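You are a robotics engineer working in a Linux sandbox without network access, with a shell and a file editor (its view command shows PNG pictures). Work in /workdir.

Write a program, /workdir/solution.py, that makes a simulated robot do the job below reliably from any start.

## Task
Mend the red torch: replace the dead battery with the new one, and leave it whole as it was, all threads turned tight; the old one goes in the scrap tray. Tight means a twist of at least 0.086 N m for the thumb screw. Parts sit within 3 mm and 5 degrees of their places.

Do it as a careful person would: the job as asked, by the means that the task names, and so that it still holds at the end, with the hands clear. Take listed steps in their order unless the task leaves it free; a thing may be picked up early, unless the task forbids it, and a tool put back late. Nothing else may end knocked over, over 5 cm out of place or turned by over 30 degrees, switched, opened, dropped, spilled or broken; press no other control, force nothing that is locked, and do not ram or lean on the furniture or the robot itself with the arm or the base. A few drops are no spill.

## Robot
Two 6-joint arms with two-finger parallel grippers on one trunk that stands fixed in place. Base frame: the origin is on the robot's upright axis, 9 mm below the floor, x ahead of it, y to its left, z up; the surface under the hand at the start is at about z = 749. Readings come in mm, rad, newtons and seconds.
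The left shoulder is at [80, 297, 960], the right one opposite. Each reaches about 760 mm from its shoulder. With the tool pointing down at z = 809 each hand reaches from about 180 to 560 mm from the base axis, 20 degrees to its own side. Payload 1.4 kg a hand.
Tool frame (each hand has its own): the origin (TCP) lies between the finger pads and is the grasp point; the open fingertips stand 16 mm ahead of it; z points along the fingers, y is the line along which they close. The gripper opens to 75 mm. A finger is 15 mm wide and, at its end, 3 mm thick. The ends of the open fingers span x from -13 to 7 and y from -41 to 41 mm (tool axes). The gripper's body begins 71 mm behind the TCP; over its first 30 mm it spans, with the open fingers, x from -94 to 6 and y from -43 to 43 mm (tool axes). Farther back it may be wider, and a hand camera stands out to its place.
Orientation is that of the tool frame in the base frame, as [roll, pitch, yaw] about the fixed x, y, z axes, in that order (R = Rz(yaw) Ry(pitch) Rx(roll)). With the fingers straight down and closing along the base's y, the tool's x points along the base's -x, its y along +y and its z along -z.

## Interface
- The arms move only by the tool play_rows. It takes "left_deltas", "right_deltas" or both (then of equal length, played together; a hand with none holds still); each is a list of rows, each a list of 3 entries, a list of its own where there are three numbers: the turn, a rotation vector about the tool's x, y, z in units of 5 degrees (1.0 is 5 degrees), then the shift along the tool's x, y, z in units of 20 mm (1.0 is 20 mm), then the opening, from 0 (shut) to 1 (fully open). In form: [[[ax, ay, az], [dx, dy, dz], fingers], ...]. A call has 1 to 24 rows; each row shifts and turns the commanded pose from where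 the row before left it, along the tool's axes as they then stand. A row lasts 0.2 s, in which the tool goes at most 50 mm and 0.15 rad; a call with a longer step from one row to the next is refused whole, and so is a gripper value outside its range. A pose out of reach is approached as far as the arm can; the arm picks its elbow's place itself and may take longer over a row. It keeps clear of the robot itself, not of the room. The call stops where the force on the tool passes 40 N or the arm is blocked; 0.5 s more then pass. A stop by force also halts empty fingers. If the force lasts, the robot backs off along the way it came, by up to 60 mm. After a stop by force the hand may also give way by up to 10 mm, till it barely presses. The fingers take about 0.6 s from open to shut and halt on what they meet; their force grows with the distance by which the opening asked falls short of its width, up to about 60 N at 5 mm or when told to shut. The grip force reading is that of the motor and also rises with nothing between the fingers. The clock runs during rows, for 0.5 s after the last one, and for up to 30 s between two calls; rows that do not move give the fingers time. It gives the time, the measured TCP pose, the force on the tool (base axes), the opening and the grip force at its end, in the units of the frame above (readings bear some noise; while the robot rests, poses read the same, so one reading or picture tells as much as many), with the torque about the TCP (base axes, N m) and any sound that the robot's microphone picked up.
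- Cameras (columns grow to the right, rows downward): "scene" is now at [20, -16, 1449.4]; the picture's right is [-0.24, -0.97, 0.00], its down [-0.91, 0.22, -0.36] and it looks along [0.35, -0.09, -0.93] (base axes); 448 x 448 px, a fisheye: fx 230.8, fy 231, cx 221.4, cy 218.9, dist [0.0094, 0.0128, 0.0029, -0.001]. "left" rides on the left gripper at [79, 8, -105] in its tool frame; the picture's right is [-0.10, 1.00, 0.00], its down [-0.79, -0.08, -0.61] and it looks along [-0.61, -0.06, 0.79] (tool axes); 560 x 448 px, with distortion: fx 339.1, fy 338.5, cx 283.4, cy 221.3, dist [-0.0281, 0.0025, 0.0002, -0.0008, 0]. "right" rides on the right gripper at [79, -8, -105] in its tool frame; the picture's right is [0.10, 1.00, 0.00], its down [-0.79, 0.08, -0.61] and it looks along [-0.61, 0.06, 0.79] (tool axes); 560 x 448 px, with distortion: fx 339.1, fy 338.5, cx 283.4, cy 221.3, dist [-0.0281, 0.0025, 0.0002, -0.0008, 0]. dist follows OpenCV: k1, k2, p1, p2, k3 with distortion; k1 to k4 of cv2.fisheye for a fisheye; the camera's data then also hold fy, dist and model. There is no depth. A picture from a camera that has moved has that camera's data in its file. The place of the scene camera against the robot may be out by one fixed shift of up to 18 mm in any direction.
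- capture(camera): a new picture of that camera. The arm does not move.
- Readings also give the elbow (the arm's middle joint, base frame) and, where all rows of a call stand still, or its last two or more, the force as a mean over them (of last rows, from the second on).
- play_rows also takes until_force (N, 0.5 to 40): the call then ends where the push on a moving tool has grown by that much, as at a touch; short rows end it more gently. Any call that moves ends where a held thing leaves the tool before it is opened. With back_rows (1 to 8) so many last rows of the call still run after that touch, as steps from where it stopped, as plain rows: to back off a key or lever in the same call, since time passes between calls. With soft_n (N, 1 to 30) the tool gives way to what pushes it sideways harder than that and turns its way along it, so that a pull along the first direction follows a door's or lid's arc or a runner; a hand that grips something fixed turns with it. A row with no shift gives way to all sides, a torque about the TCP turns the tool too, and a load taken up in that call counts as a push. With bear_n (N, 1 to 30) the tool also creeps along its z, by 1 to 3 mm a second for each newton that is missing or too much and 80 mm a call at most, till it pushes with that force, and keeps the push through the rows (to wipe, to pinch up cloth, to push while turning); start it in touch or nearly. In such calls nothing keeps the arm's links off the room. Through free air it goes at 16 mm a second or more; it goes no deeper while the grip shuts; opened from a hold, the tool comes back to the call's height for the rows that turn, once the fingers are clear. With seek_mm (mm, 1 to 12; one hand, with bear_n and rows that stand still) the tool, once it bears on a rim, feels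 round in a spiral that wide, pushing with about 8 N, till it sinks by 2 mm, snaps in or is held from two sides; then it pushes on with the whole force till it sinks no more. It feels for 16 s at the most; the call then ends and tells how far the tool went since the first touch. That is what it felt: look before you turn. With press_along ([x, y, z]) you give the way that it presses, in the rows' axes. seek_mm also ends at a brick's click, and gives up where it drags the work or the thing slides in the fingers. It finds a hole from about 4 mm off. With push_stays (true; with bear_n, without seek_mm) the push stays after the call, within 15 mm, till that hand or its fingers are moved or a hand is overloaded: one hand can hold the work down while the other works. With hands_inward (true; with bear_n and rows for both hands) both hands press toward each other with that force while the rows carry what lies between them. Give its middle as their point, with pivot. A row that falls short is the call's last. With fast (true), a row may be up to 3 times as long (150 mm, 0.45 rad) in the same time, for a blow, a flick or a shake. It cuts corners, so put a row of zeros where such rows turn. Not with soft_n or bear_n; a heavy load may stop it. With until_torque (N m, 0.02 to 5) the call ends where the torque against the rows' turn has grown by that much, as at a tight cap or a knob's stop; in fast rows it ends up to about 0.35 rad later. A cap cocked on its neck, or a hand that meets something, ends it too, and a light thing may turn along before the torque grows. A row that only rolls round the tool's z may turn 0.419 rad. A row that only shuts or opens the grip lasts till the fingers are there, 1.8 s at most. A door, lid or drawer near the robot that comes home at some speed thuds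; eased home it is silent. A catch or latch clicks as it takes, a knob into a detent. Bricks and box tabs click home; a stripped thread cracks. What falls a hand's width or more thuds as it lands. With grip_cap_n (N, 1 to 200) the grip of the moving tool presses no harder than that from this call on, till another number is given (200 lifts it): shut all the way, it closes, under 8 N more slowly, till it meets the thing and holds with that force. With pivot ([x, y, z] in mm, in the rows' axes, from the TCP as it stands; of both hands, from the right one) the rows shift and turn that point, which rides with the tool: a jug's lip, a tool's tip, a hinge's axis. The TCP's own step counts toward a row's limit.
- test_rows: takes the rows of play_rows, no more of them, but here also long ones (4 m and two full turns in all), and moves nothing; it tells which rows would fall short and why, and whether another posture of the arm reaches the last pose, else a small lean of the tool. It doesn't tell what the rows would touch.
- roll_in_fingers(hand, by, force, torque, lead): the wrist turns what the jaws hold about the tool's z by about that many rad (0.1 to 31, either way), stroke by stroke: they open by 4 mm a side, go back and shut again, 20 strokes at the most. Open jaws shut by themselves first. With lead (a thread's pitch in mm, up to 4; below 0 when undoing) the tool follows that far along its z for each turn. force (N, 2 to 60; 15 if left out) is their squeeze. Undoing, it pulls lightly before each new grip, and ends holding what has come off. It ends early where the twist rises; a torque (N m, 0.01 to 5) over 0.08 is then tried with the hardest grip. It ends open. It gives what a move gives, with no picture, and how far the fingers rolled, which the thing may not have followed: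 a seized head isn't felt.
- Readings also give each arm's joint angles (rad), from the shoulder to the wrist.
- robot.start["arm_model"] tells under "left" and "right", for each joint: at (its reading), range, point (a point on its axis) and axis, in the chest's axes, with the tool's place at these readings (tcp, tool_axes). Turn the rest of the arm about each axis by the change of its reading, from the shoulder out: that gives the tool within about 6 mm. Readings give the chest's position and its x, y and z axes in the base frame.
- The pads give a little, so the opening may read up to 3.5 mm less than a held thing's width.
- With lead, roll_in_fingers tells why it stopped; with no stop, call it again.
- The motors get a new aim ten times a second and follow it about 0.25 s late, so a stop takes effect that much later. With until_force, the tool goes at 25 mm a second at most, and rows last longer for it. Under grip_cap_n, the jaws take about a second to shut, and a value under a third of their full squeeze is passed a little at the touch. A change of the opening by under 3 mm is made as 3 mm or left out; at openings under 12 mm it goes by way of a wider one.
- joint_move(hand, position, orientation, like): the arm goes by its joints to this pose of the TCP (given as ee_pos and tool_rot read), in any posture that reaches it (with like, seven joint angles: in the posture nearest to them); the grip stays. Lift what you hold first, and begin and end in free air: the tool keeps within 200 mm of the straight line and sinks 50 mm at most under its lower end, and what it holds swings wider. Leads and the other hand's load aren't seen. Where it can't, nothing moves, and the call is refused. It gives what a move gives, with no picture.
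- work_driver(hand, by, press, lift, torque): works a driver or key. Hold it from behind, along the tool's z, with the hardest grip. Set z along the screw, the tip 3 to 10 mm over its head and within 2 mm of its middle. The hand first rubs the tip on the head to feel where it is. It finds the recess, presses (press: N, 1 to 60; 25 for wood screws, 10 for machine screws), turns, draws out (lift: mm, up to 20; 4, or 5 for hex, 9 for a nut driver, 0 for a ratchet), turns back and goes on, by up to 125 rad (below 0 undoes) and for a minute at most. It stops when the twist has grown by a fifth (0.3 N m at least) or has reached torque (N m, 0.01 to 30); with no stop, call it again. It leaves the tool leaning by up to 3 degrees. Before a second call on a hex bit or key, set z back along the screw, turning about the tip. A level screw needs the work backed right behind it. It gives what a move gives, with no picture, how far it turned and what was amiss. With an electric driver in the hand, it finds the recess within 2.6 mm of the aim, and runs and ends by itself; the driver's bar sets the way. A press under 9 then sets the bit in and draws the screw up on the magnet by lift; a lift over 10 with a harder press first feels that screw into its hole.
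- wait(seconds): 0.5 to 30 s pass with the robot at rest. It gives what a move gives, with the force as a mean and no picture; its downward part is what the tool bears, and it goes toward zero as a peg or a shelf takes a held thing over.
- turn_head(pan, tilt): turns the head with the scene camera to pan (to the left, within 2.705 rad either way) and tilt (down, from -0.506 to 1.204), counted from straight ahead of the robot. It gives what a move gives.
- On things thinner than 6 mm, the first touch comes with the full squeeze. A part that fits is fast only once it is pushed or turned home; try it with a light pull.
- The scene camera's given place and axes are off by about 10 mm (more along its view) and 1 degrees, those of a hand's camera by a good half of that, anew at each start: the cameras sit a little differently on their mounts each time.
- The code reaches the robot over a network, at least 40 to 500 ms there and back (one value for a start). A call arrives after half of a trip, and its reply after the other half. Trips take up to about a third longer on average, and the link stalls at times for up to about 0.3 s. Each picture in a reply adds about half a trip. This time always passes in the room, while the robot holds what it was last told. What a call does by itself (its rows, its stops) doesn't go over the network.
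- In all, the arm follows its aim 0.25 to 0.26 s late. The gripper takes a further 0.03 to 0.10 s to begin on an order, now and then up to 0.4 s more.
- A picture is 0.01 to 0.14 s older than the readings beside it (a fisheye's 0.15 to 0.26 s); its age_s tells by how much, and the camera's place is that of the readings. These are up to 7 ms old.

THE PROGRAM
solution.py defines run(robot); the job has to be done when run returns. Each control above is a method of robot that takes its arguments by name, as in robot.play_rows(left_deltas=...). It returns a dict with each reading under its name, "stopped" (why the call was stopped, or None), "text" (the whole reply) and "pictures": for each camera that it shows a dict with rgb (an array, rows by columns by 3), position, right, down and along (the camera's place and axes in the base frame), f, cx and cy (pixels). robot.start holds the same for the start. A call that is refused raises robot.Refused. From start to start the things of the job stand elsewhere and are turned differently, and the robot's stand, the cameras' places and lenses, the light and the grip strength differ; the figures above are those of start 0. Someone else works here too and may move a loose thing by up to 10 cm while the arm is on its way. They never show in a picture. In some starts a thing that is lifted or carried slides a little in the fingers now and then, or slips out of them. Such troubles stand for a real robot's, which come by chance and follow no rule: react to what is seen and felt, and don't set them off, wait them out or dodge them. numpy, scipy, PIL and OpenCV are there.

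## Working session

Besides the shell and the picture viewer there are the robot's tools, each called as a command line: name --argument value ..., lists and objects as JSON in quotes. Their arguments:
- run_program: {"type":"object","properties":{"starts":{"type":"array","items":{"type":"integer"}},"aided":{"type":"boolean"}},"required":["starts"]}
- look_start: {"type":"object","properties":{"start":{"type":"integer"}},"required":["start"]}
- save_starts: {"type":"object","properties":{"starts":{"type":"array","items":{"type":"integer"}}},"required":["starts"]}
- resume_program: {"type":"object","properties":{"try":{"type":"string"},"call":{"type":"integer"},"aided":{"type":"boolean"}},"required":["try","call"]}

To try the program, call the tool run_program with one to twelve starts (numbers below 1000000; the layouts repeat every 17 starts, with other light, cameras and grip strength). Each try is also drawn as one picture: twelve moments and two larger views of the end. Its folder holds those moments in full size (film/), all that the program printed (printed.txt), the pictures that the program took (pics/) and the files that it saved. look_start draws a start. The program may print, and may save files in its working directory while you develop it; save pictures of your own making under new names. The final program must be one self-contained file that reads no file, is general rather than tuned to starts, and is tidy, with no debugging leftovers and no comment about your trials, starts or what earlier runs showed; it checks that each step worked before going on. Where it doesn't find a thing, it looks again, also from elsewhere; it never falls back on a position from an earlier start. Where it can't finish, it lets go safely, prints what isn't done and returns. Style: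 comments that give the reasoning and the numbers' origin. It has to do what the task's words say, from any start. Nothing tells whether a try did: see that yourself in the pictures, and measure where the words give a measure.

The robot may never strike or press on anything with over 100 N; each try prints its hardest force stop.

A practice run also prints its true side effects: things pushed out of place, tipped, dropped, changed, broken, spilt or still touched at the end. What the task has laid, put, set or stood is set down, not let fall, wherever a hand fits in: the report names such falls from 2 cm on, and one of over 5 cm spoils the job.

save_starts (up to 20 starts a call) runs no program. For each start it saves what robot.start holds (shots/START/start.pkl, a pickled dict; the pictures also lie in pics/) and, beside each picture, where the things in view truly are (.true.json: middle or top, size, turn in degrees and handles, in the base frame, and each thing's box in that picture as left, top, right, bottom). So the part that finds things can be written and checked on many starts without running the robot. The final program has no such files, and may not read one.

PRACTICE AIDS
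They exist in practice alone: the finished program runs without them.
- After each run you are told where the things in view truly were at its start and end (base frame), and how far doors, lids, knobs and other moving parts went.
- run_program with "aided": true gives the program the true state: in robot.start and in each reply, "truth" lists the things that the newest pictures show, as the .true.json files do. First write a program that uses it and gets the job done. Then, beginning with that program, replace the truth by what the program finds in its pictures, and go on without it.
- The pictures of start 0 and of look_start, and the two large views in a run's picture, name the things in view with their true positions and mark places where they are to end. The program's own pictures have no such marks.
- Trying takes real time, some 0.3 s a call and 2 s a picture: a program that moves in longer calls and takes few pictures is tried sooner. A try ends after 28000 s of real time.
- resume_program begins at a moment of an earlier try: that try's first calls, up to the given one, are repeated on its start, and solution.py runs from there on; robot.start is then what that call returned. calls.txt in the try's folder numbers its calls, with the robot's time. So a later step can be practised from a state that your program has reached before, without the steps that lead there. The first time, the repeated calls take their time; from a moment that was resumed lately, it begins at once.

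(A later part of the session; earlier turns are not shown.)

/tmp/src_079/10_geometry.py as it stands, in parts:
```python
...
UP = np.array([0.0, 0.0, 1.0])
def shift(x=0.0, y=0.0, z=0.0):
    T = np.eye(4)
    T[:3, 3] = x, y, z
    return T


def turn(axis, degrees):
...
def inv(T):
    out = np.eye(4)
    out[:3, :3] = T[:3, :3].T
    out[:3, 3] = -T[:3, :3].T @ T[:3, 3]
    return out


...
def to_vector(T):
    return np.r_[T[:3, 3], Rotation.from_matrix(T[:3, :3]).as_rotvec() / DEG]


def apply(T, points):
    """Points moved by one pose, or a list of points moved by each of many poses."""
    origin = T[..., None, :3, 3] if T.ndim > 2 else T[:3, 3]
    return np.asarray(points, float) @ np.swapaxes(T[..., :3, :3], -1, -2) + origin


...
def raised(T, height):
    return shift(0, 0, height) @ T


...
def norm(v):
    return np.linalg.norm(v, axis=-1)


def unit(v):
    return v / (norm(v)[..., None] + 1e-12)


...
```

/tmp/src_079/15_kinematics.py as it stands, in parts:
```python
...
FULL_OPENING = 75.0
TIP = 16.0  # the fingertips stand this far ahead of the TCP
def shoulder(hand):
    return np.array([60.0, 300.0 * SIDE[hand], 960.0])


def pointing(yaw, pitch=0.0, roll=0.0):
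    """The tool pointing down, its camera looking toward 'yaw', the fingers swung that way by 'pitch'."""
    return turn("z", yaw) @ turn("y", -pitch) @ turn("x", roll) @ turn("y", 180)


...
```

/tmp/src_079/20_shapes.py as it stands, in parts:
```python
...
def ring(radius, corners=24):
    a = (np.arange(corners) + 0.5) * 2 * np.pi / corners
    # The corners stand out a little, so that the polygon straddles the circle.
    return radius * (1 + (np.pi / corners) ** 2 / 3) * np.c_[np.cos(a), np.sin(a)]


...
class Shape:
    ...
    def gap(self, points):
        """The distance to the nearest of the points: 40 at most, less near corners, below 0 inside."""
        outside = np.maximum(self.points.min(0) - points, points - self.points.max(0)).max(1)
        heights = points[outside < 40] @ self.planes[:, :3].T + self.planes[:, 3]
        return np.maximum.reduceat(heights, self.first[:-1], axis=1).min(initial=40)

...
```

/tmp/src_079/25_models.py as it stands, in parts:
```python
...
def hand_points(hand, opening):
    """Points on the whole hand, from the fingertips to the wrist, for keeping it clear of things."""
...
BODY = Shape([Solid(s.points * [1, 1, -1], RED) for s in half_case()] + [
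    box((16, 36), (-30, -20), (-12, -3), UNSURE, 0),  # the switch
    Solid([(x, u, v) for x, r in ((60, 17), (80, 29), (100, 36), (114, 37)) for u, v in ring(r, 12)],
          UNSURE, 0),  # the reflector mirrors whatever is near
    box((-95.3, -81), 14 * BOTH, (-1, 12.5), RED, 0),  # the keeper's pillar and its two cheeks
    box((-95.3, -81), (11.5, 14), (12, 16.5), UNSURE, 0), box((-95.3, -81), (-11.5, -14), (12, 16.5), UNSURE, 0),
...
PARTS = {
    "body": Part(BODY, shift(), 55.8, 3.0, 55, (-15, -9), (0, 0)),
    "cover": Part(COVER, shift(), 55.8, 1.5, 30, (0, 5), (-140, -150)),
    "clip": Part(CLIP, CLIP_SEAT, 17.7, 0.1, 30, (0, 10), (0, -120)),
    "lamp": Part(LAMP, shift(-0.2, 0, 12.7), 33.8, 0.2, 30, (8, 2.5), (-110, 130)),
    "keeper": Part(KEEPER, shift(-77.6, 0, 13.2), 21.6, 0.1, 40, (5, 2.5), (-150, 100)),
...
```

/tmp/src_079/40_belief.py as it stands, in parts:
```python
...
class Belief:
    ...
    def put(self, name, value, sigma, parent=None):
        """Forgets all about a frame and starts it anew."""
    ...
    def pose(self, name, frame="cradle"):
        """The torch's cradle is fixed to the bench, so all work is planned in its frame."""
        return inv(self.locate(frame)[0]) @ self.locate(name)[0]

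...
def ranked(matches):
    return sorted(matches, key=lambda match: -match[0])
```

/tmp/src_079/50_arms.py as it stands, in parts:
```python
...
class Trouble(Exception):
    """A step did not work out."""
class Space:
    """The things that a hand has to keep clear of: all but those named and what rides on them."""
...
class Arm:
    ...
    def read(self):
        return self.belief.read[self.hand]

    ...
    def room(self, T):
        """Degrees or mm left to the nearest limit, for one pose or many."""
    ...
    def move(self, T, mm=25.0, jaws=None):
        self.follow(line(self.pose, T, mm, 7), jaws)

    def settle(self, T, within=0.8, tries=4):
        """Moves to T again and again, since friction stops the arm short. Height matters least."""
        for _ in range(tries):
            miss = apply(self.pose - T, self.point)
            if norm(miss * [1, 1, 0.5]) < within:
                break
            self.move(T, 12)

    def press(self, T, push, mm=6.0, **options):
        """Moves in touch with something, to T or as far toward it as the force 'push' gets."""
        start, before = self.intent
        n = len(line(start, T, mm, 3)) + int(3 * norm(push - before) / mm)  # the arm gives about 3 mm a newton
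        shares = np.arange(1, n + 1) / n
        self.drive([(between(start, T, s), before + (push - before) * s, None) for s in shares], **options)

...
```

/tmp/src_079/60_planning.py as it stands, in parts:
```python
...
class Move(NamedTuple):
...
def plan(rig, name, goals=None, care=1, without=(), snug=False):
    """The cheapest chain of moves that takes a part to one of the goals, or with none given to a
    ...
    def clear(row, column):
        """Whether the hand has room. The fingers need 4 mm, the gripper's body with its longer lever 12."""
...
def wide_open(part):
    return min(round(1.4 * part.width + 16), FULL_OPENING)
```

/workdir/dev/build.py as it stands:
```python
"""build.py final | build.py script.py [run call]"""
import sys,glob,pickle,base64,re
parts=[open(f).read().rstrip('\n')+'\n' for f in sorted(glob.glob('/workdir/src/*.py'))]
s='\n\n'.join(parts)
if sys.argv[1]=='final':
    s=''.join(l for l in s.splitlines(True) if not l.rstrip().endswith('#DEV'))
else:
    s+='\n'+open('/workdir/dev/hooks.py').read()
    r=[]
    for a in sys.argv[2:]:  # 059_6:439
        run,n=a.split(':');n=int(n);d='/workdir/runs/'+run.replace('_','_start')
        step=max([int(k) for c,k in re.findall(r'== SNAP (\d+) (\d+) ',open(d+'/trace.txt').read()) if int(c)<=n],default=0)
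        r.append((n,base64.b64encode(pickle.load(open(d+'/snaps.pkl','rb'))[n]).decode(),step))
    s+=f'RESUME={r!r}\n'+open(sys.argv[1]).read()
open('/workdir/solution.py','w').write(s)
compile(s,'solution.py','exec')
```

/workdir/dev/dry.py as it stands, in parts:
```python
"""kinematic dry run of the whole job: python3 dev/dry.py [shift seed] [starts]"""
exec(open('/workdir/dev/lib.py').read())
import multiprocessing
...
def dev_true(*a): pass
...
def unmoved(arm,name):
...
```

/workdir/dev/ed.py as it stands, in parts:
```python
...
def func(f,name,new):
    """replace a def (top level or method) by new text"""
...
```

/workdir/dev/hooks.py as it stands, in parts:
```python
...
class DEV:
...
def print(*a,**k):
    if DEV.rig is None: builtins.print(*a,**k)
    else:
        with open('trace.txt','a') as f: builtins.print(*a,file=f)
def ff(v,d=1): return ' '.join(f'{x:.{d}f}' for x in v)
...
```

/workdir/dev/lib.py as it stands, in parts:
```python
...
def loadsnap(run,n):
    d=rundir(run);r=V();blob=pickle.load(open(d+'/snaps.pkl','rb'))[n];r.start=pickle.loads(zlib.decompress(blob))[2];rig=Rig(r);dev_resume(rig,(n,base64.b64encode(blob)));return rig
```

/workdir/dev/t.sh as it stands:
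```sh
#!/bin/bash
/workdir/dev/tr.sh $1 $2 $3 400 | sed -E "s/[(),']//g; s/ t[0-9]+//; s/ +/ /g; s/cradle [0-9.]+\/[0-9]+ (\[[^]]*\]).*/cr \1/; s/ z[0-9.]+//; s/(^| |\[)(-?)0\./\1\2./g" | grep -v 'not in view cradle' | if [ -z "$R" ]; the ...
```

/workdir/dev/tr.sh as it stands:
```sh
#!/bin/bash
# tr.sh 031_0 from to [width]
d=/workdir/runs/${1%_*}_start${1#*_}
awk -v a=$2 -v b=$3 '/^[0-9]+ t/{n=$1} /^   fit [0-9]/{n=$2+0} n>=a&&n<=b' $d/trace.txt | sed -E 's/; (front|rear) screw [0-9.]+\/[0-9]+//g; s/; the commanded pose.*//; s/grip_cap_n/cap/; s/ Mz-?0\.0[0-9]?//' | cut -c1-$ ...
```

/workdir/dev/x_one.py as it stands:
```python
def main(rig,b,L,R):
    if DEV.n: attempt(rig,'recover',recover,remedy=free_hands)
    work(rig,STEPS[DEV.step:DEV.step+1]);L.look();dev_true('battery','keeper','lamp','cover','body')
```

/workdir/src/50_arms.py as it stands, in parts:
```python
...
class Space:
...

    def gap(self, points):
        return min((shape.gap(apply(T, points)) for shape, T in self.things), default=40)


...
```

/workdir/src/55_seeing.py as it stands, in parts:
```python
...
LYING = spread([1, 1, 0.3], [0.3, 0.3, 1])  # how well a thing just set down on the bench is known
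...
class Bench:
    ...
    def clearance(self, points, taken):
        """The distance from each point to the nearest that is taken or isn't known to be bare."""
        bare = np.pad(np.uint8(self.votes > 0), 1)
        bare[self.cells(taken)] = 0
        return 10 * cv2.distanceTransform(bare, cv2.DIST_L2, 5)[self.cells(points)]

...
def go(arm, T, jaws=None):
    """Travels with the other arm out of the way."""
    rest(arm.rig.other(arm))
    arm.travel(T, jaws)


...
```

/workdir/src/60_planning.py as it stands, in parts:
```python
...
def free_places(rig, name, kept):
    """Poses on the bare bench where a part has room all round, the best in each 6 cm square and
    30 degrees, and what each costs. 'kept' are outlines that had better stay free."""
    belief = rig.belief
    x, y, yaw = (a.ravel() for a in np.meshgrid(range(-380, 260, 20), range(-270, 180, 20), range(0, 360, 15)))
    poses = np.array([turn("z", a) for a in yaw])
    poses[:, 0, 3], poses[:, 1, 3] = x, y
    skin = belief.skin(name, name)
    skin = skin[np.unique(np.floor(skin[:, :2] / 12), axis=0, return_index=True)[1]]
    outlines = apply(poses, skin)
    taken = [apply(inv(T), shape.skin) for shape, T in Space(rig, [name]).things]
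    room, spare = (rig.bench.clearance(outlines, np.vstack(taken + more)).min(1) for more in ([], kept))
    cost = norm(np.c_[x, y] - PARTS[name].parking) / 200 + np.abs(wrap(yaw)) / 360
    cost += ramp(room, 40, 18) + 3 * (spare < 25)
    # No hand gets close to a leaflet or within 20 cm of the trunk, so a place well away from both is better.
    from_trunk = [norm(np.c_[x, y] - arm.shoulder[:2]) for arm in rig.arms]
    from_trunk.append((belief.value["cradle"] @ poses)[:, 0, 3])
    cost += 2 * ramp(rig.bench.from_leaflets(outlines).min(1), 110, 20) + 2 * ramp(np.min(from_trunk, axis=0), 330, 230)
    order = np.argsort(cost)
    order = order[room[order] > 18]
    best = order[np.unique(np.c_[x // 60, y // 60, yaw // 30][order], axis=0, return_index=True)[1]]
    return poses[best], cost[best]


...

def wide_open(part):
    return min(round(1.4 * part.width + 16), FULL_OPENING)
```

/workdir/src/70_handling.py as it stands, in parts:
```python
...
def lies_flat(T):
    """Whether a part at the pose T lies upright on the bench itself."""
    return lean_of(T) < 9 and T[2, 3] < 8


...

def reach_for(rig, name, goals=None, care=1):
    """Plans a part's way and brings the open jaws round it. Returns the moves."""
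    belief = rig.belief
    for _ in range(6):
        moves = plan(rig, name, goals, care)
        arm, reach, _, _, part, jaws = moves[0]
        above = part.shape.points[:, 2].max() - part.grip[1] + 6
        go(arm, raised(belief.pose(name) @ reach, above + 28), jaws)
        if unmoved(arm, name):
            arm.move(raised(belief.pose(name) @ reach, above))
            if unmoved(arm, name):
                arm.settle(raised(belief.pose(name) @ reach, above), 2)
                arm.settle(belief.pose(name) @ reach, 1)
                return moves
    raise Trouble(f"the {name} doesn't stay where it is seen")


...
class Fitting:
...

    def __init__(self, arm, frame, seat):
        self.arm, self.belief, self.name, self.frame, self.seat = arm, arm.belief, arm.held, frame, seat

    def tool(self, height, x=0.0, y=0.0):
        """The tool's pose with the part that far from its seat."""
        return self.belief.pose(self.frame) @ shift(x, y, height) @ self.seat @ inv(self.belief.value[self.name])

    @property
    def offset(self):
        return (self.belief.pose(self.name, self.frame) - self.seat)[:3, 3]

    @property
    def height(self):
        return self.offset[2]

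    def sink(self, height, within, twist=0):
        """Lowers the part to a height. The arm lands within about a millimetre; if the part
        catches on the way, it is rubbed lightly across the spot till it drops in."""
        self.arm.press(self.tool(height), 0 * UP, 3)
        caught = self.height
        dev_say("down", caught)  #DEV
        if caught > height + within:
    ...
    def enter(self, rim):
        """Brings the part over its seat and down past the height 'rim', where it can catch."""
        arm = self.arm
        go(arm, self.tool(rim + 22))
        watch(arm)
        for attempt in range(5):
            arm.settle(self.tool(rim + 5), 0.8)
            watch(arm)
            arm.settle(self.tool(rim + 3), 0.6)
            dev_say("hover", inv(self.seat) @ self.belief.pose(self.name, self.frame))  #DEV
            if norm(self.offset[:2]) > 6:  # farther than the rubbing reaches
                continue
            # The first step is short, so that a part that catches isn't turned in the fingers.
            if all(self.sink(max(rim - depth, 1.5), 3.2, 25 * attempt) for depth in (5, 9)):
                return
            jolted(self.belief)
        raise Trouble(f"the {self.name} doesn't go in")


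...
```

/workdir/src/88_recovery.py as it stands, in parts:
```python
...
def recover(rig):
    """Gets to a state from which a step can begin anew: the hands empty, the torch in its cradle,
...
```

```bash
cd /workdir && cat src/10*.py | sed -n 1,119p; cat dev/ed.py; sed -n 1,200p dev/lib.py | cut -c1-220
```

```text
"""Mends the red torch: takes it apart, swaps its battery and puts it together again.

The torch lies loose in a cradle. From the top down it consists of two thumb screws, the cover
(clipped to the body at the handle), the side lamp on two pegs, a keeper snapped onto a third peg,
and the battery. The parts come off in that order and go back in the opposite one.

The parts fit with about a millimetre of play, while the arms' readings are off by several
millimetres and degrees. So models of the things are fitted to the hand cameras' pictures, and one
filter keeps both the things' poses and the arms' errors. The arms' joints are soft and there is no
force sensor, so forces are set and measured by how far those springs are wound up.

Each step checks its result by sight, sound or the jaws' opening. If it has failed, the hands are
emptied, what has fallen or been moved is searched for, and the step is begun again.
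"""

import contextlib
import functools
import itertools
import re
from typing import NamedTuple

import cv2
import numpy as np
from scipy.optimize import lsq_linear
from scipy.spatial import ConvexHull, KDTree
from scipy.spatial.transform import Rotation

# ---------------------------------------------------------------------------------------------
# Poses are 4 x 4 matrices, lengths are mm, angles are degrees unless a name says otherwise.
# ---------------------------------------------------------------------------------------------

DEG = np.pi / 180
UP = np.array([0.0, 0.0, 1.0])


def shift(x=0.0, y=0.0, z=0.0):
    T = np.eye(4)
    T[:3, 3] = x, y, z
    return T


def turn(axis, degrees):
    i, j = {"x": (1, 2), "y": (2, 0), "z": (0, 1)}[axis]
    T = np.eye(4)
    T[i, i] = T[j, j] = np.cos(degrees * DEG)
    T[j, i] = np.sin(degrees * DEG)
    T[i, j] = -T[j, i]
    return T


def inv(T):
    out = np.eye(4)
    out[:3, :3] = T[:3, :3].T
    out[:3, 3] = -T[:3, :3].T @ T[:3, 3]
    return out


def from_vector(v):
    """The pose of six numbers: a shift in mm and a rotation vector in degrees."""
    T = shift(*v[:3])
    T[:3, :3] = cv2.Rodrigues(np.asarray(v[3:6], float) * DEG)[0]
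    return T


def to_vector(T):
    return np.r_[T[:3, 3], Rotation.from_matrix(T[:3, :3]).as_rotvec() / DEG]


def apply(T, points):
    """Points moved by one pose, or a list of points moved by each of many poses."""
    origin = T[..., None, :3, 3] if T.ndim > 2 else T[:3, 3]
    return np.asarray(points, float) @ np.swapaxes(T[..., :3, :3], -1, -2) + origin


def between(A, B, share):
    """A pose on the straight way from A to B."""
    T = A @ from_vector(np.r_[0, 0, 0, to_vector(inv(A) @ B)[3:] * share])
    T[:3, 3] += (B[:3, 3] - A[:3, 3]) * share
    return T


def line(A, B, mm, degrees):
    """The straight way from A to B in steps no longer than given."""
    v = to_vector(inv(A) @ B)
    n = int(max(norm(v[:3]) / mm, norm(v[3:]) / degrees)) + 1
    return [between(A, B, (k + 1) / n) for k in range(n)]


def raised(T, height):
    return shift(0, 0, height) @ T


def bearing(v):
    return np.arctan2(v[1], v[0]) / DEG


def yaw_of(T):
    return bearing(T[:, 0])


def lean_of(T):
    return np.arccos(np.clip(T[2, 2], -1, 1)) / DEG


def wrap(degrees):
    return (degrees + 180) % 360 - 180


def norm(v):
    return np.linalg.norm(v, axis=-1)


def unit(v):
    return v / (norm(v)[..., None] + 1e-12)


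def ramp(v, zero, one):
    """A soft threshold, which goes from 0 to 1 between the two values given."""
    return np.clip((v - zero) / (one - zero), 0, 1)
def sub(f,a,b):
    import glob
    f=glob.glob(f'/workdir/src/{f}*')[0] if f[0].isdigit() else f
    s=open(f).read();assert s.count(a)==1,(f,a,s.count(a));open(f,'w').write(s.replace(a,b))
def func(f,name,new):
    """replace a def (top level or method) by new text"""
    import glob,ast
    f=glob.glob(f'/workdir/src/{f}*')[0];s=open(f).read();L=s.split('\n')
    n=[n for n in ast.walk(ast.parse(s)) if isinstance(n,(ast.FunctionDef,ast.ClassDef)) and n.name==name];assert len(n)==1,(name,len(n));n=n[0]
    a=min([n.lineno]+[d.lineno for d in n.decorator_list])
    L[a-1:n.end_lineno]=new.strip('\n').split('\n') if new else []
    import re
    open(f,'w').write(re.sub(r'\n{4,}','\n\n\n','\n'.join(L)))
"""development: the program's own code, and the pictures of a run with the belief at that time"""
import sys,glob,json,pickle,zlib,cv2,numpy as np
for f in sorted(glob.glob('/workdir/src/*.py')): exec(compile(open(f).read(),f,'exec'))
exec(open('/workdir/dev/hooks.py').read());DEV.draw=False;DEV.out='/tmp'
def rundir(run):
    r,_,s=run.partition('_');return sorted(glob.glob(f'/workdir/runs/{r}_start{s or "*"}'))[0]
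class V: pass
def views(run,ns=None):
    out=[];d0=rundir(run);L=[(k,o) for n,k,o in pickle.load(open(d0+'/log.pkl','rb')) if n=='capture']
    files={}
    if not os.path.exists(d0+'/keys.pkl'):
        for f in glob.glob(d0+'/pics/*.png'): files[cv2.imread(f)[200,200:208,::-1].tobytes()]=f
        try: pickle.dump(files,open(d0+'/keys.pkl','wb'))
        except Exception: pass
    else: files=pickle.load(open(d0+'/keys.pkl','rb'))
    for k,o in L:
        if ns is None or o['n'] in ns:
            v=V();v.h=k['camera'];d=dict(o['pictures'][v.h]);d['rgb']=cv2.imread(files[d['key']])[...,::-1]
            v.pic=Picture(d,v.h);v.raw=d['rgb'];v.i=o['n'];v.run=run;v.truth=o.get('truth')
            v.b=Belief();dev_restore(v.b,zlib.decompress(o['belief']));out.append(v)
    return out
def truth(s):
    T={}
    for c in ('scene','left','right'):
        for t in json.load(open(f'/workdir/shots/{s}/pics/000_{c}.true.json'))['things']:
            if 'centre' in t: T[t['name']]=t
    return T
def torchframe(s):
    t=truth(s)['case cover'];return shift(*t['centre'][:2],t['foot_top_z'][0])@turn('z',t['yaw'])@shift(0,-14.5,-40)
BAT=[(267,1,-66),(221,39,-113),(196,71,39),(97,123,-6),(213,32,98),(248,114,179),(163,147,-16),(222,-7,-36),(-1,133,39),(248,20,131),(232,173,-61),(173,90,110),(218,79,148),(220,128,46),(254,42,-172),(223,-13,-17),(144,1
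def fake(s):
    r=V();r.start=pickle.load(open(f'/workdir/shots/{s}/start.pkl','rb'));rig=Rig(r);b=rig.belief;T=torchframe(s);s0=[k for k in (s,s%17,170+s%17,204+s%17) if 'scrap tray' in truth(k)][0];t=truth(s0)['scrap tray'];T0=tor
    add(b,'cradle',CRADLE,T,LYING,None);add(b,'body',BODY,shift(0,0,SPLIT),LYING)
    for n in ('cover','lamp','keeper','dead battery'): add(b,n,PARTS[n].shape,PARTS[n].seat,LYING,'body')
    add(b,'clip',CLIP,CLIP_SEAT,LYING,'cover')
    for n in SCREWS: add(b,n,SCREW,SCREWS[n],LYING,'cover')
    add(b,'block',BLOCK,shift(-209.5,95,0),LYING)
    add(b,'tray',TRAY,inv(T0)@shift(*t['centre'][:2],T0[2,3])@turn('z',t['yaw']),LYING)
    add(b,'new battery',BATTERY,shift(*BAT[s%17][:2])@turn('z',BAT[s%17][2]),LYING)
    x,y,_=np.moveaxis(rig.bench.grid,-1,0);rig.bench.votes=pickle.load(open('/workdir/dev/votes.pkl','rb'))[s%17];rig.bench.find_leaflets()
    for n in ('tray','new battery'): m=norm(rig.bench.grid-b.pose(n)[:3,3])<norm(b.shape[n].points).max()+25;rig.bench.votes[m]=np.maximum(rig.bench.votes[m],0)
    return rig
def loadsnap(run,n):
    d=rundir(run);r=V();blob=pickle.load(open(d+'/snaps.pkl','rb'))[n];r.start=pickle.loads(zlib.decompress(blob))[2];rig=Rig(r);dev_resume(rig,(n,base64.b64encode(blob)));return rig
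```

```bash
cd /workdir && sed -n 1,110p src/40*.py; cat runs/0[78]*/trace.txt | grep -a "hover" | awk '{print}' | sed -E "s/[][(),']//g" | awk '{printf "%d\n", $5+0.5}' | sort -n | uniq -c | tr '\n' ';'
```

```text
# ---------------------------------------------------------------------------------------------
# What the robot believes: one Kalman filter over its own errors and the poses of the things
# ---------------------------------------------------------------------------------------------

def adjoint(T):
    """Carries a small motion (mm, degrees) from the frame T to the frame that T is given in."""
    A = np.zeros((6, 6))
    A[:3, :3] = A[3:, 3:] = T[:3, :3]
    A[:3, 3:] = np.cross(T[:3, 3], T[:3, :3].T).T * DEG
    return A


def spread(mm, degrees):
    return np.r_[np.broadcast_to(mm, 3), np.broadcast_to(degrees, 3)].astype(float)


class Belief:
    """A tree of frames with one joint covariance. A hand's frame hangs on its arm, whose true
    joint angles are the read ones plus an offset, a sag under the hand's weight and a trim that
    shifts the tool. Every picture therefore also calibrates the arm that took it."""

    PLAY = spread(0.6, 0.18)  # what that arm model leaves over: backlash and reading noise

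    def __init__(self):
        self.value, self.parent, self.index, self.shape = {}, {}, {}, {}
        self.cov = np.zeros((0, 0))
        self.read, self.opening, self.load = {}, {}, dict.fromkeys(SIDE, 0.0)
        self.put("cradle", np.eye(4), spread(0, 0))
        for hand in SIDE:
            # The tool is stated to lie 2 to 6 degrees and some mm off its reading; the light wrist
            # joints get most of that. The sag is in degrees per N m.
            self.put(hand + " offsets", np.zeros(6), [0.7, 0.7, 0.8, 3.2, 3, 3])
            self.put(hand + " sag", np.array([0, 0.05, 0.2, 0.65, 1, 0]), [0, 0.08, 0.1, 0.2, 0.6, 0])
            self.put(hand + " trim", np.array([4.0, 0, 3, 0, 0, 0]), spread(6, 0))
            self.put(hand, np.eye(4), self.PLAY)
            self.put(hand + " camera", camera_mount(hand), spread([3.5, 3.5, 6], 0.35), hand)
            # The trim about cancels the offsets where the tool points down straight ahead.
            tie, trim = np.eye(len(self.cov)), self.index[hand + " trim"].start
            tie[trim:trim + 3, self.index[hand + " offsets"]] = -jacobian(hand, [0, 15, 100, 65, 90, 0])[:3]
            self.cov = tie @ self.cov @ tie.T

    def put(self, name, value, sigma, parent=None):
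        """Forgets all about a frame and starts it anew."""
        if name not in self.index:
            self.index[name] = slice(len(self.cov), len(self.cov) + 6)
            self.cov = np.pad(self.cov, (0, 6))
        self.value[name], self.parent[name] = value, parent
        self.cov[self.index[name]] = self.cov[:, self.index[name]] = 0
        self.loosen(name, sigma)

    def loosen(self, name, sigma, about=np.eye(4)):
        """Makes a frame less certain, along and round the axes of 'about', which is given in it."""
        i = self.index[name]
        self.cov[i, i] += adjoint(about) @ np.diag(np.square(sigma) + 1e-6) @ adjoint(about).T

    def attach(self, name, parent, sigma):
        self.put(name, self.pose(name, parent), sigma, parent)

    def take_reading(self, hand, T, opening):
        step = to_vector(inv(self.read.get(hand, T)) @ T)
        way = norm(step[:3]) + 3 * norm(step[3:])
        if way > 0.05:
            # The play found at one place holds less the farther the hand goes from there.
            kept, i = 0.85 * np.exp(-way / 120), self.index[hand]
            self.value[hand] = from_vector(kept * to_vector(self.value[hand]))
            self.cov[i] *= kept
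            self.cov[:, i] *= kept
            self.loosen(hand, self.PLAY * np.sqrt(1 - kept ** 2))
        self.read[hand], self.opening[hand] = T, opening

    def burden(self, hand, q):
        """The joints' torques from the hand's weight, some 13 N just below the wrist, and its load."""
        return -13 * torques(hand, q, WRIST + 35 * UP)[:, 2] - self.load[hand] * torques(hand, q, TIP * UP)[:, 2]

    def misreading(self, hand, q):
        """True less read joint angles, and how that changes with the filter's state."""
        trim = np.linalg.solve(jacobian(hand, q), np.diag([1.0, 1, 1, 0, 0, 0]))
        error, J = trim @ self.value[hand + " trim"], np.zeros((6, len(self.cov)))
        # Toward full stretch the trim fades, as it moves no joint by more than 10 degrees.
        k = np.abs(error).argmax()
        if abs(error[k]) > 10:
            fade = 10 / abs(error[k])
            error, trim = fade * error, fade * (trim - np.outer(error / error[k], trim[k]))
        J[:, self.index[hand + " trim"]] = trim
        for term, slope in ((" offsets", np.eye(6)), (" sag", np.diag(self.burden(hand, q)))):
            error += slope @ self.value[hand + term]
            J[:, self.index[hand + term]] = slope
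        return error, J

    def arm(self, hand):
        """Where the tool is by its reading, before play, and the Jacobian of that."""
        q = inverse(hand, self.read[hand], 1)[0]
        error, J = self.misreading(hand, q)
        T, points, axes = forward(hand, q + error)
        return T @ inv(forward(hand, q)[0]) @ self.read[hand], np.c_[np.cross(points, axes) * DEG, axes].T @ J

    def locate(self, name):
        """A frame's pose in the base frame, and how it moves there with the filter's state."""
        if name is None:
            return np.eye(4), np.zeros((6, len(self.cov)))
        T, J = self.arm(name) if name in SIDE else self.locate(self.parent[name])
        T = T @ self.value[name]
        J[:, self.index[name]] = adjoint(T)
        return T, J

    def pose(self, name, frame="cradle"):
        """The torch's cradle is fixed to the bench, so all work is planned in its frame."""
        return inv(self.locate(frame)[0]) @ self.locate(name)[0]

    def relative(self, name, frame):
      3 10;     35 11;     55 12;     11 13;      3 14;      8 15;     21 16;     15 17;      6 18;      1 19;      1 20;      1 21;      3 22;      1 26;      1 27;      1 28;     40 29;     59 30;      4 31;      2 32;      5 33;     26 34;     58 35;     56 36;      7 37;      1 38;
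```

```bash
cd /workdir && cp -r src /tmp/src_082 && PYTHONPATH=. python3 - <<'EOF'
from dev.ed import *
sub('60','''def wide_open(part):
    return min(round(1.4 * part.width + 16), FULL_OPENING)''','''def wide_open(part):
    return min(round(1.4 * part.width + 16), FULL_OPENING)


def plan_drag(rig, name):
    """The arm, the tool's pose with the fingertips on top of a loose part, and the shift that
    drags the part into the open."""
    belief, space, top = rig.belief, Space(rig, [name]), PARTS[name].shape.solids[0].points
    here, skin = belief.pose(name), belief.skin(name, "cradle")
    taken = np.vstack([apply(inv(T), shape.skin) for shape, T in space.things])

    def gain(step):
        rubbing = min(space.gap(apply(shift(*share * step), skin)) for share in (0.2, 0.5, 1)) - min(space.gap(skin), 4)
        return min(rig.bench.clearance(apply(shift(*step), skin), taken).min(), 30) + 10 * min(rubbing, 0)

    step = max(np.vstack([ring(40, 16), ring(70, 16)]), key=gain)
    # A part follows straightest when it is pulled at a point ahead of its middle.
    point = top.mean(0) + np.ptp(top, axis=0) * (unit(np.r_[step, 0]) @ here[:3, :3] * 0.3)
    tip = shift(*apply(here, [*point[:2], top[:, 2].max()]))

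    def merit(way):
        arm, T = way
        X = apply(T, hand_points(arm.hand, 0))
        return min(arm.room(T), arm.room(shift(*step) @ T), 2 * space.gap(np.vstack([X, apply(shift(*step), X)])) - 4,
                   16) + T[2, 2] * -5

    arm, T = max(((arm, tip @ pointing(yaw, lean) @ turn("z", roll) @ shift(0, 0, -TIP)) for arm in rig.arms
                  for yaw in range(0, 360, 20) for lean in (0, 20, 40, 55) for roll in (0, 90, -90)), key=merit)
    dev_say("drag", arm.hand, step, gain(step), merit((arm, T)), T)  #DEV
    if gain(step) <= 0 or merit((arm, T)) < 0:
        raise Trouble(f"no hand can get at the {name}")
    return arm, T, shift(*step)''')
sub('70','''def reach_for(rig, name, goals=None, care=1):
    """Plans a part's way and brings the open jaws round it. Returns the moves."""
    belief = rig.belief
    for _ in range(6):
        moves = plan(rig, name, goals, care)
''','''def drag_clear(rig, name):
    """Drags a loose part to where it can be taken up. The pads grip its top better than the bench its foot."""
    (arm, T, step), belief = plan_drag(rig, name), rig.belief
    go(arm, raised(T, 35), 0)
    if unmoved(arm, name):
        push = 3 + 2 * PARTS[name].weight
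        arm.settle(raised(T, 6), 1)
        arm.press(T, -push * UP)
        arm.press(step @ T, push * (0.5 * unit(step[:3, 3]) - UP))
        arm.press(raised(step @ T, 10), 0 * UP, 12)
        belief.put(name, step @ belief.pose(name), 4 * LYING, "cradle")
        arm.move(raised(step @ T, 50), jaws=FULL_OPENING)
        unmoved(arm, name)
        dev_true(name.split()[0])  #DEV


def plan_or_drag(rig, name, goals, care):
    """Plans a part's way. One that lies under the torch's handle or head, or where the jaws don't
    get round it, is first dragged clear."""
    belief = rig.belief
    for _ in range(3):
        if not lies_flat(belief.pose(name)):
            return plan(rig, name, goals, care)
        if min(BODY.gap(belief.skin(name, "body") + height * UP) for height in range(0, 41, 5)) > 4:
            with contextlib.suppress(Trouble):
                return plan(rig, name, goals, care)
        drag_clear(rig, name)
    raise Trouble(f"the {name} can't be dragged to where a hand gets round it")


def reach_for(rig, name, goals=None, care=1):
    """Plans a part's way and brings the open jaws round it. Returns the moves."""
    belief = rig.belief
    for _ in range(6):
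        moves = plan_or_drag(rig, name, goals, care)
''')
sub('70','''            if norm(self.offset[:2]) > 6:  # farther than the rubbing reaches
''','''            if self.height > rim + 9:
                raise Trouble(f"something is in the way of the {self.name}")
            if norm(self.offset[:2]) > 6:  # farther than the rubbing reaches
''')
EOF
grep -n "def pointing" -A6 src/*.py; grep -n "enter(" src/*.py; python3 dev/build.py dev/x_one.py 082_522:345
cat > /tmp/td.py <<'EOF'
exec(open('/workdir/dev/lib.py').read())
import time
def dev_say(*a): builtins.print(*[ff(x,1) if isinstance(x,np.ndarray) and x.ndim==1 else ff(to_vector(x),1) if isinstance(x,np.ndarray) else x for x in a])
rig=loadsnap('082_522',345);b=rig.belief
for n,T in (('lamp',shift(-30,82)@turn('z',4)),('lamp',shift(-30,62)),('lamp',shift(90,45)),('lamp',shift(90,-45)),('lamp',shift(-30,-60))):
    b.put(n,T,LYING,'cradle');t=time.time()
    builtins.print(min(BODY.gap(b.skin(n, "body") + height * UP) for height in range(0, 41, 5)))
    try: plan_drag(rig,n)
    except Trouble as e: builtins.print(e)
    builtins.print(time.time()-t)
EOF
python3 /tmp/td.py
```

```text
src/15_kinematics.py:21:def pointing(yaw, pitch=0.0, roll=0.0):
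src/15_kinematics.py-22-    """The tool pointing down, its camera looking toward 'yaw', the fingers swung that way by 'pitch'."""
src/15_kinematics.py-23-    return turn("z", yaw) @ turn("y", -pitch) @ turn("x", roll) @ turn("y", 180)
src/15_kinematics.py-24-
src/15_kinematics.py-25-
src/15_kinematics.py-26-def forward(hand, q):
src/15_kinematics.py-27-    """The tool pose at joint angles q, and a point on each joint's axis and its direction."""
src/70_handling.py:231:    def enter(self, rim):
src/80_screws.py:96:        fitting.enter(rim - fitting.seat[2, 3])
src/87_closing.py:29:    fitting.enter(rim)
src/87_closing.py:123:        fitting.enter(17)
-3.4225163892673436
drag left 39.4 59.0 30 21.0 -20.9 90.7 24.2 -163.1 76.1 -0.0
0.4372875690460205
-3.4230979923396134
drag left 13.8 69.5 21.968998 7.0900932292107814 -29.6 76.7 23.2 -44.6 166.5 -29.4
0.43914079666137695
-8.486331799956595
drag left 13.8 69.5 28.0 20.69846310392954 87.6 55.0 23.2 -116.4 116.4 -20.5
0.4543335437774658
-7.122426820091601
drag left -59.0 -39.4 30.0 20.69846310392954 71.3 -50.7 23.2 116.4 116.4 20.5
0.4528687000274658
15.052097012493228
drag left -33.7 -22.5 30.0 21.0 -43.2 -65.7 24.2 0.0 180.0 0.0
0.4403975009918213
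```

resume_program --try "runs/082_start522" --call 345 --aided true

```text
start 522: the program ran to its end; ended at 568 s after 45 calls; force stops 0; side effects: none; picture: runs/083_start522/film.png
truly, at the start (base frame, mm): new battery middle [619.0, 25.0, 748.0], turned 102.0 degrees; case cover middle [422.0, 137.0, 792.0], turned -46.0 degrees; grip clip middle [431.0, 196.0, 776.0], turned -46.0 degrees; thumb screw middle [340.0, 200.0, 791.0], turned -46.0 degrees; thumb screw middle [439.0, 98.0, 791.0], turned -46.0 degrees; scrap tray top [458.0, -101.0, 737.0], turned -46.0 degrees; torch body middle [422.0, 137.0, 770.0], turned -46.0 degrees; scrap tray middle [458.0, -101.0, 745.0], turned -46.0 degrees; leaflet middle [728.0, 277.0, 866.0], turned -45.0 degrees; brown mailer right lid wing middle [142.0, 526.0, 734.0], turned to 0.0 degrees (shut 90.0, open 0.0)
truly, at the end (base frame, mm): new battery middle [391.0, 147.0, 771.0], turned -46.0 degrees; side lamp middle [415.0, 124.0, 790.0], turned -46.0 degrees; case cover middle [325.0, 473.0, 752.0], turned -1.0 degrees; battery keeper middle [360.0, 179.0, 791.0], turned -46.0 degrees; grip clip middle [289.0, 521.0, 744.0], turned -1.0 degrees; dead battery middle [457.0, -100.0, 752.0], turned -46.0 degrees; scrap tray top [458.0, -101.0, 737.0], turned -46.0 degrees; torch body middle [424.0, 134.0, 770.0], turned -46.0 degrees; scrap tray middle [458.0, -101.0, 745.0], turned -46.0 degrees; leaflet middle [728.0, 277.0, 866.0], turned -45.0 degrees
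truly, parts that move: brown mailer right lid wing turns from 90 (shut) to 0 (open) degrees: 0 at the start, 0 to 0 on the way, 0 at the end; brown mailer tuck flap turns from 90 (shut) to 0 (open) degrees: -0 at the start, -0 to -0 on the way, -0 at the end; brown mailer lid turns from 90 (shut) to 0 (open) degrees: -0 at the start, -0 to -0 on the way, -0 at the end; brown mailer back wall turns from 90 (shut) to 0 (open) degrees: -0 at the start, -0 to -0 on the way, -0 at the end; brown mailer front wall turns from 90 (shut) to 0 (open) degrees: 0 at the start, 0 to 0 on the way, 0 at the end; brown mailer left lid wing turns from 90 (shut) to 0 (open) degrees: 0 at the start, 0 to 0 on the way, 0 at the end; brown mailer left back ear turns from 90 (shut) to 0 (open) degrees: 0 at the start, 0 to 0 on the way, 0 at the end
```

```bash
cd /workdir && dev/t.sh 083_522 345 400 160 | grep -v "fit .* cr" | head -70
```

```text
346 L2 tip[-80.2 -.2 104.3] push[.0 .2 -1.4] o58.5 g0 
347 L3 tip[-80.1 -.4 156.1] push[.1 -.0 -1.0] o58.5 g0 
348 Ljoint_move tip[-79.8 .5 156.1] push[.0 -.0 -.6] o58.5 g0 
349 Rjoint_move tip[255.9 -352.3 224.0] push[-.2 -.1 .3] o75.0 g0 
 > slid 4.06
 > plan lamp left 0 0 0 0 0 30 4 0 0
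350 L7 tip[-93.0 153.0 41.2] push[.1 -.2 .3] o63.3 g0 
 fit 351l .07 NO lamp .07/182 [.1 .6 .1 .0 -.0 .2]
 spot lamp .36 [-70 253 0 1 l0]
352 L7 tip[-126.2 129.9 134.3] push[-.3 -.0 1.0] o75.0 g0 
 fit 353l .90 body .90/203 [3.5 1.6 .8 -.8 .5 .5]
 spot lamp 1.03 [-30 82 -1 5 l0]
 fit 353l 1.00 lamp 1.00/86 [-.5 -.1 -.2 .0 .1 -.0]
 > drag left 39.4 59.0 30 21.0 -21.3 90.9 24.1 -163.1 76.1 -.0
354 L15 tip[-24.2 91.7 42.3] push[-.1 -.2 .4] o0.0 g44 
 fit 355l .96 lamp .96/96 [.1 -.2 -.4 -.0 -.2 -.1]
356 L3 tip[-21.3 90.2 13.2] push[.0 -.1 .4] o0.0 g45 
357 L3 tip[-24.5 90.4 7.2] push[.3 -.1 -3.3] o0.0 g44 
358 L12 tip[21.1 155.7 6.8] push[.2 .7 -2.4] o0.0 g44 
359 L1 tip[17.4 148.1 16.3] push[-.6 .1 .8] o0.0 g44 
360 L2 tip[17.8 149.6 55.9] push[-.2 .1 .7] o74.8 g0 
 fit 361l .75 lamp .75/181 [.5 -1.9 -3.3 1.1 .9 .8]
 true side lamp 10.6 136.3 4.0 yaw 7 tilt 0 0 9
 > plan lamp left 0 0 0 0 0 21 4 0 0
362 L18 tip[18.3 141.2 39.7] push[-.1 -.1 -.3] o63.3 g0 
 fit 363l 1.00 lamp 1.00/182 [1.9 -3.0 1.2 -.8 -1.0 .9]
364 L2 tip[19.4 136.3 10.8] push[-.0 .1 .5] o63.3 g0 
 fit 365l 1.00 lamp 1.00/208 [-.1 -.3 .1 -.4 -.2 .1]
366 L1 tip[19.4 138.0 1.3] push[-.1 -.1 -.0] o63.3 g0 
367 L1 tip[20.1 138.1 1.6] push[-.1 -.1 -.2] o63.3 g0 
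368 L1 tip[20.5 136.3 1.7] push[.1 .1 -.4] o63.3 g0 
369 L2 cap=30 tip[20.7 135.9 .4] push[-.1 .1 .2] o33.3 g27 
370 L1 tip[20.3 136.4 20.0] push[-.0 -.1 .3] o33.3 g27 
371 L8 tip[13.8 -1.1 85.9] push[.1 .3 .1] o33.3 g27 
 fit 372l .99 lamp .99/108 [-.6 .1 .5 .1 -.2 -.3]
373 L2 tip[12.5 .1 68.7] push[.1 .0 -.0] o33.3 g27 
374 L1 tip[14.5 1.4 69.1] push[-.2 -.1 -.1] o33.3 g27 
375 L1 tip[13.9 -.0 68.6] push[.1 -.1 -.1] o33.3 g27 
 fit 376l .97 lamp .97/171 [-.0 .0 .1 .1 .1 -.1]
377 L1 tip[13.7 1.7 67.3] push[.0 .0 -.5] o33.3 g27 
378 L1 tip[12.6 -.3 65.1] push[-.0 -.1 .5] o33.3 g27 
379 L1 tip[13.2 .6 66.2] push[-.0 .1 .0] o33.3 g27 
 > hover -.1 .4 11.5 -.2 -.1 .0
380 L3 tip[13.1 -.0 61.7] push[.2 .0 -1.5] o33.3 g26 
 > down 7.04
381 L24 tip[13.6 -.2 60.1] push[-.2 -.0 -.3] o33.3 g27 
382 L1 tip[13.7 -.8 59.3] push[-.0 -.0 -.4] o33.3 g27 
 > rubbed 4.56
383 L1 tip[14.5 -.2 58.0] push[.0 .0 -.8] o33.3 g27 
 > down 3.27
384 L2 tip[13.9 .3 53.9] push[-.2 -.0 -.4] o33.3 g27 
 > down -.81
385 L3 tip[14.2 -.8 53.9] push[-.1 .0 -2.7] o33.3 g27 
386 L1 tip[14.0 -.7 54.3] push[.1 -.0 -.2] o33.3 g27 
387 L2 tip[14.6 -.6 54.5] push[.1 -.1 -.2] o47.3 g0 
388 L2 tip[15.2 -.4 99.8] push[-.0 -.0 -.1] o47.3 g0 
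 fit 389l 1.00 lamp 1.00/178 [.5 .3 -.2 -.0 .1 -.3]
 > off seat lamp True .2 .2 -.1 .0 .1 -.3
== SNAP 389 10 side lamp back 520 s
 true new battery -28.7 -.9 38.0 yaw 0 tilt 0 23 53
 true side lamp 4.5 .4 57.0 yaw 0 tilt 0 53 62
 true case cover -309.1 178.1 19.0 yaw 45 tilt 0 0 39
 true battery keeper -73.3 -.9 58.0 yaw 0 tilt 0 53 64
 true dead battery 194.8 -125.0 19.0 yaw 0 tilt 0 4 34
 true torch body 3.5 13.9 37.0 yaw 0 tilt 0 1 72
== SNAP 390 end 521 s
```

```bash
cd /workdir && PYTHONPATH=. python3 - <<'EOF'
from dev.ed import *
func('60','plan_drag','''
def plan_drag(rig, name):
    """The arm, its pose with the fingertips on top of a loose part, and the shift that drags the
    part into the open and toward the middle of an arm's reach, some 43 cm from its shoulder."""
    belief, space, corners = rig.belief, Space(rig, [name]), PARTS[name].shape.solids[0].points
    here, skin = belief.pose(name), belief.skin(name, "cradle")

    def gain(step):
        rubbing = min(space.gap(skin), 4) - min(space.gap(skin + share * step) for share in (0.2, 0.5, 1))
        far = min(abs(norm((here[:3, 3] + step - arm.shoulder)[:2]) - 430) for arm in rig.arms)
        return min(rig.bench.clearance(skin + step, space.skin).min(), 30) - 10 * max(rubbing, 0) - far / 10

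    step = max(((turn("z", yaw) @ shift(way))[:3, 3] for way in (40, 70) for yaw in range(0, 360, 15)), key=gain)
    # A part follows straightest when it is pulled at a point ahead of its middle.
    x, y, _ = corners.mean(0) + 0.3 * np.ptp(corners, axis=0) * (unit(step) @ here[:3, :3])
    tip = shift(*apply(here, (x, y, corners[:, 2].max())))

    def merit(arm, T):
        ends = np.array([T, shift(*step) @ T])
        gap = space.gap(np.vstack(apply(ends, hand_points(arm.hand, 0))))
        return min(arm.room(ends).min(), 2 * gap - 4, 16) - 5 * T[2, 2]

    poses = [tip @ pointing(yaw, lean) @ turn("z", roll) @ shift(0, 0, -TIP)
             for yaw, lean, roll in itertools.product(range(0, 360, 20), (0, 20, 40, 55), (0, 90, -90))]
    score, arm, T = ranked((merit(arm, T), arm, T) for arm in rig.arms for T in poses)[0]
    dev_say("drag", arm.hand, step, gain(step), gain(0 * step), score, T)  #DEV
    if gain(step) < gain(0 * step) + 3 or score < 0:
        raise Trouble(f"no hand can take the {name} to where it has to go")
    return arm, T, shift(*step)
''')
sub('60','''    taken = [apply(inv(T), shape.skin) for shape, T in Space(rig, [name]).things]
    room, spare = (rig.bench.clearance(outlines, np.vstack(taken + more)).min(1) for more in ([], kept))
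''','''    taken = Space(rig, [name]).skin
    room, spare = (rig.bench.clearance(outlines, np.vstack([taken, *more])).min(1) for more in ([], kept))
''')
sub('50','''    def gap(self, points):
        return min((shape.gap(apply(T, points)) for shape, T in self.things), default=40)
''','''    @property
    def skin(self):
        return np.vstack([apply(inv(T), shape.skin) for shape, T in self.things])

    def gap(self, points):
        return min((shape.gap(apply(T, points)) for shape, T in self.things), default=40)
''')
EOF
cat > dev/x_drag.py <<'EOF'
def main(rig,b,L,R):
    global plan_drag
    recover(rig)
    import inspect
    real=plan_drag
    for name,d in (('new battery',None),('keeper',None),('cover',None)):
        old=rig.bench.votes.copy()
        rig.bench.votes[norm((rig.bench.grid-apply(b.pose(name),(0,-PARTS[name].width/2,0)))[...,:2])<12]=0
        dev_true(name.split()[-1])
        try: drag_clear(rig,name)
        except Trouble as e: dev_say(e)
        rig.bench.votes=old
EOF
grep -n "def ranked" -A4 src/*.py; python3 dev/build.py dev/x_drag.py 082_522:253; python3 /tmp/td.py
```

```text
src/40_belief.py:195:def ranked(matches):
src/40_belief.py-196-    return sorted(matches, key=lambda match: -match[0])
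-3.4225163892673436
drag left -18.1 67.6 0.0 29.433302379335366 -3.214920317314437 21.0 -33.7 91.8 24.2 0.0 180.0 0.0
0.4450812339782715
-3.4230979923396134
drag left 0.0 70.0 0.0 29.689599974190948 -4.256835272294569 11.934481936408007 -31.0 77.6 23.2 -15.3 174.9 -30.8
0.45912599563598633
-8.486331799956595
drag left 18.1 67.6 0.0 17.709645204414244 -5.845462965000621 20.69846310392954 88.6 54.9 23.2 -116.4 116.4 -20.5
0.45514845848083496
-7.122426820091601
drag left -18.1 -67.6 0.0 29.261980390904068 -3.3388645435707645 21.0 85.9 -54.9 24.2 127.3 127.3 0.0
0.45085573196411133
15.052097012493228
drag left 18.1 -67.6 0.0 29.919682828938495 -7.059129603918296 21.0 -25.9 -69.9 24.2 0.0 180.0 0.0
0.4407355785369873
```

resume_program --try "runs/082_start522" --call 253 --aided true

```text
start 522: the program ran to its end; ended at 452 s after 28 calls; force stops 0; side effects: none; picture: runs/084_start522/film.png
truly, at the start (base frame, mm): new battery middle [619.0, 25.0, 748.0], turned 102.0 degrees; case cover middle [422.0, 137.0, 792.0], turned -46.0 degrees; grip clip middle [431.0, 196.0, 776.0], turned -46.0 degrees; thumb screw middle [340.0, 200.0, 791.0], turned -46.0 degrees; thumb screw middle [439.0, 98.0, 791.0], turned -46.0 degrees; scrap tray top [458.0, -101.0, 737.0], turned -46.0 degrees; torch body middle [422.0, 137.0, 770.0], turned -46.0 degrees; scrap tray middle [458.0, -101.0, 745.0], turned -46.0 degrees; leaflet middle [728.0, 277.0, 866.0], turned -45.0 degrees; brown mailer right lid wing middle [142.0, 526.0, 734.0], turned to 0.0 degrees (shut 90.0, open 0.0)
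truly, at the end (base frame, mm): new battery middle [569.0, 5.0, 755.0], turned 111.0 degrees; side lamp middle [449.0, 304.0, 737.0], turned -45.0 degrees; case cover middle [408.0, 498.0, 752.0], turned -1.0 degrees; battery keeper middle [235.0, 75.0, 738.0], turned -71.0 degrees; grip clip middle [348.0, 546.0, 744.0], turned -1.0 degrees; thumb screw middle [315.0, 361.0, 759.0], turned -77.0 degrees; thumb screw middle [353.0, 325.0, 759.0], turned -109.0 degrees; dead battery middle [457.0, -100.0, 752.0], turned -46.0 degrees; scrap tray top [458.0, -101.0, 737.0], turned -46.0 degrees; brown mailer right lid wing middle [142.0, 526.0, 734.0], turned to 0.0 degrees (shut 90.0, open 0.0); scrap tray middle [458.0, -101.0, 745.0], turned -46.0 degrees; brown mailer tuck flap middle [132.0, 649.0, 734.0], turned to -0.0 degrees (shut 90.0, open 0.0); leaflet middle [258.0, 792.0, 866.0], turned -46.0 degrees; brown mailer lid middle [76.0, 595.0, 734.0], turned to -0.0 degrees (shut 90.0, open 0.0); torch body middle [422.0, 137.0, 770.0], turned -46.0 degrees; leaflet middle [728.0, 277.0, 866.0], turned -45.0 degrees
truly, parts that move: brown mailer right lid wing turns from 90 (shut) to 0 (open) degrees: 0 at the start, 0 to 0 on the way, 0 at the end; brown mailer tuck flap turns from 90 (shut) to 0 (open) degrees: -0 at the start, -0 to -0 on the way, -0 at the end; brown mailer lid turns from 90 (shut) to 0 (open) degrees: -0 at the start, -0 to -0 on the way, -0 at the end; brown mailer back wall turns from 90 (shut) to 0 (open) degrees: -0 at the start, -0 to -0 on the way, -0 at the end; brown mailer front wall turns from 90 (shut) to 0 (open) degrees: 0 at the start, 0 to 0 on the way, 0 at the end; brown mailer left lid wing turns from 90 (shut) to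 0 (open) degrees: 0 at the start, 0 to 0 on the way, 0 at the end; brown mailer left back ear turns from 90 (shut) to 0 (open) degrees: 0 at the start, 0 to 0 on the way, 0 at the end
```

```bash
cd /workdir && dev/t.sh 084_522 253 400 160 | grep -v "fit .* cr" | head -70
```

```text
254 L2 tip[196.0 -125.0 67.3] push[-.0 .0 .3] o65.8 g0 
255 L3 tip[194.3 -123.8 113.5] push[-.2 -.0 .8] o65.8 g0 
256 Ljoint_move tip[194.7 -124.2 114.1] push[-.1 -.0 .4] o65.8 g0 
257 Rjoint_move tip[255.8 -352.3 224.1] push[-.2 -.1 .3] o75.0 g0 
 > slid -.33
 true new battery 217.4 78.4 15.0 yaw 148 tilt 0 0 30
 true dead battery 194.8 -125.0 19.0 yaw 0 tilt 0 4 34
 > drag left -18.1 -67.6 .0 -4.81 -19.16 19.83 216.0 53.0 40.7 65.6 140.6 51.2
258 L11 tip[225.9 59.7 64.9] push[-.1 .0 -.1] o1.1 g0 
 fit 259l .97 new battery .97/225 [.4 -.1 -.2 .1 .0 .0]
260 L3 tip[224.4 59.2 33.6] push[.1 -.0 .1] o1.1 g0 
261 L6 tip[221.2 57.1 26.9] push[.8 1.1 -8.9] o0.6 g0 
262 L14 tip[187.1 -16.3 -.5] push[-.8 -3.5 -4.7] o0.6 g0 
263 L3 tip[199.5 -5.5 32.8] push[-.1 -.4 .9] o0.8 g0 
264 L2 tip[204.0 -6.9 78.5] push[-.0 -.1 -.1] o75.0 g0 
 fit 265l .39 NO new battery .39/209 [2.6 -14.0 1.2 -.1 -.2 8.5]
 spot new battery .42 [205 23 2 157 l1]
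266 L19 tip[-271.4 132.3 226.0] push[.1 .1 -.8] o75.0 g0 
267 R17 tip[188.3 -57.1 120.2] push[.0 -.3 .7] o75.0 g0 
 fit 268r .91 body .91/109 [-5.3 -.8 -.5 .3 -.2 .3]
 spot new battery .87 [189 14 23 157 l89]
 fit 268r .90 new battery .90/213 [.2 -.9 -.0 -.2 .0 .1]
 true new battery 197.1 28.5 22.0 yaw 157 tilt 90 0 44
 > drag left 60.6 -35.0 .0 29.74 -3.92 21.0 -9.6 -95.2 28.3 .0 180.0 .0
269 R17 tip[259.5 -353.9 227.1] push[.1 .2 -1.5] o75.0 g0 
270 L18 tip[-10.1 -94.8 49.6] push[.0 .3 -1.1] o0.0 g21 
 fit 271l .00 NO keeper .00/111 [-.0 -.0 -.0 -.0 -.0 -.0]
 spot keeper .81 [-71 -147 1 -26 l0]
 fit 271l .80 keeper .80/136 [.3 -.3 .5 -.1 .0 .1]
 true case cover -309.1 178.1 19.0 yaw 45 tilt 0 0 39
 > drag left 35.0 60.6 .0 4.68 -12.06 21.0 -291.6 182.8 45.0 .0 180.0 .0
272 L17 tip[-293.0 182.6 65.7] push[.2 .1 -1.3] o0.0 g21 
 fit 273l .99 cover .99/316 [.5 .0 -.4 -.2 .0 .3]
274 L3 tip[-292.5 183.2 32.7] push[.3 -.2 1.4] o0.0 g21 
275 L1 tip[-290.5 182.8 33.6] push[.0 .1 .5] o0.0 g21 
276 L1 tip[-291.9 182.9 34.4] push[.0 -.1 .4] o0.0 g21 
277 L5 tip[-289.3 179.2 27.2] push[-.5 .4 -5.4] o0.0 g22 
278 L13 tip[-247.9 256.2 26.8] push[.4 1.3 -4.0] o0.0 g21 
279 L2 tip[-257.2 243.3 40.2] push[-.0 .2 -.6] o0.0 g22 
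280 L2 tip[-255.7 243.8 80.4] push[-.3 .3 -.7] o74.5 g0 
 fit 281l .99 cover .99/326 [15.2 8.0 -.1 .2 .0 -.3]
 true case cover -269.4 255.2 19.0 yaw 45 tilt 0 0 39
== SNAP 281 end 385 s
```

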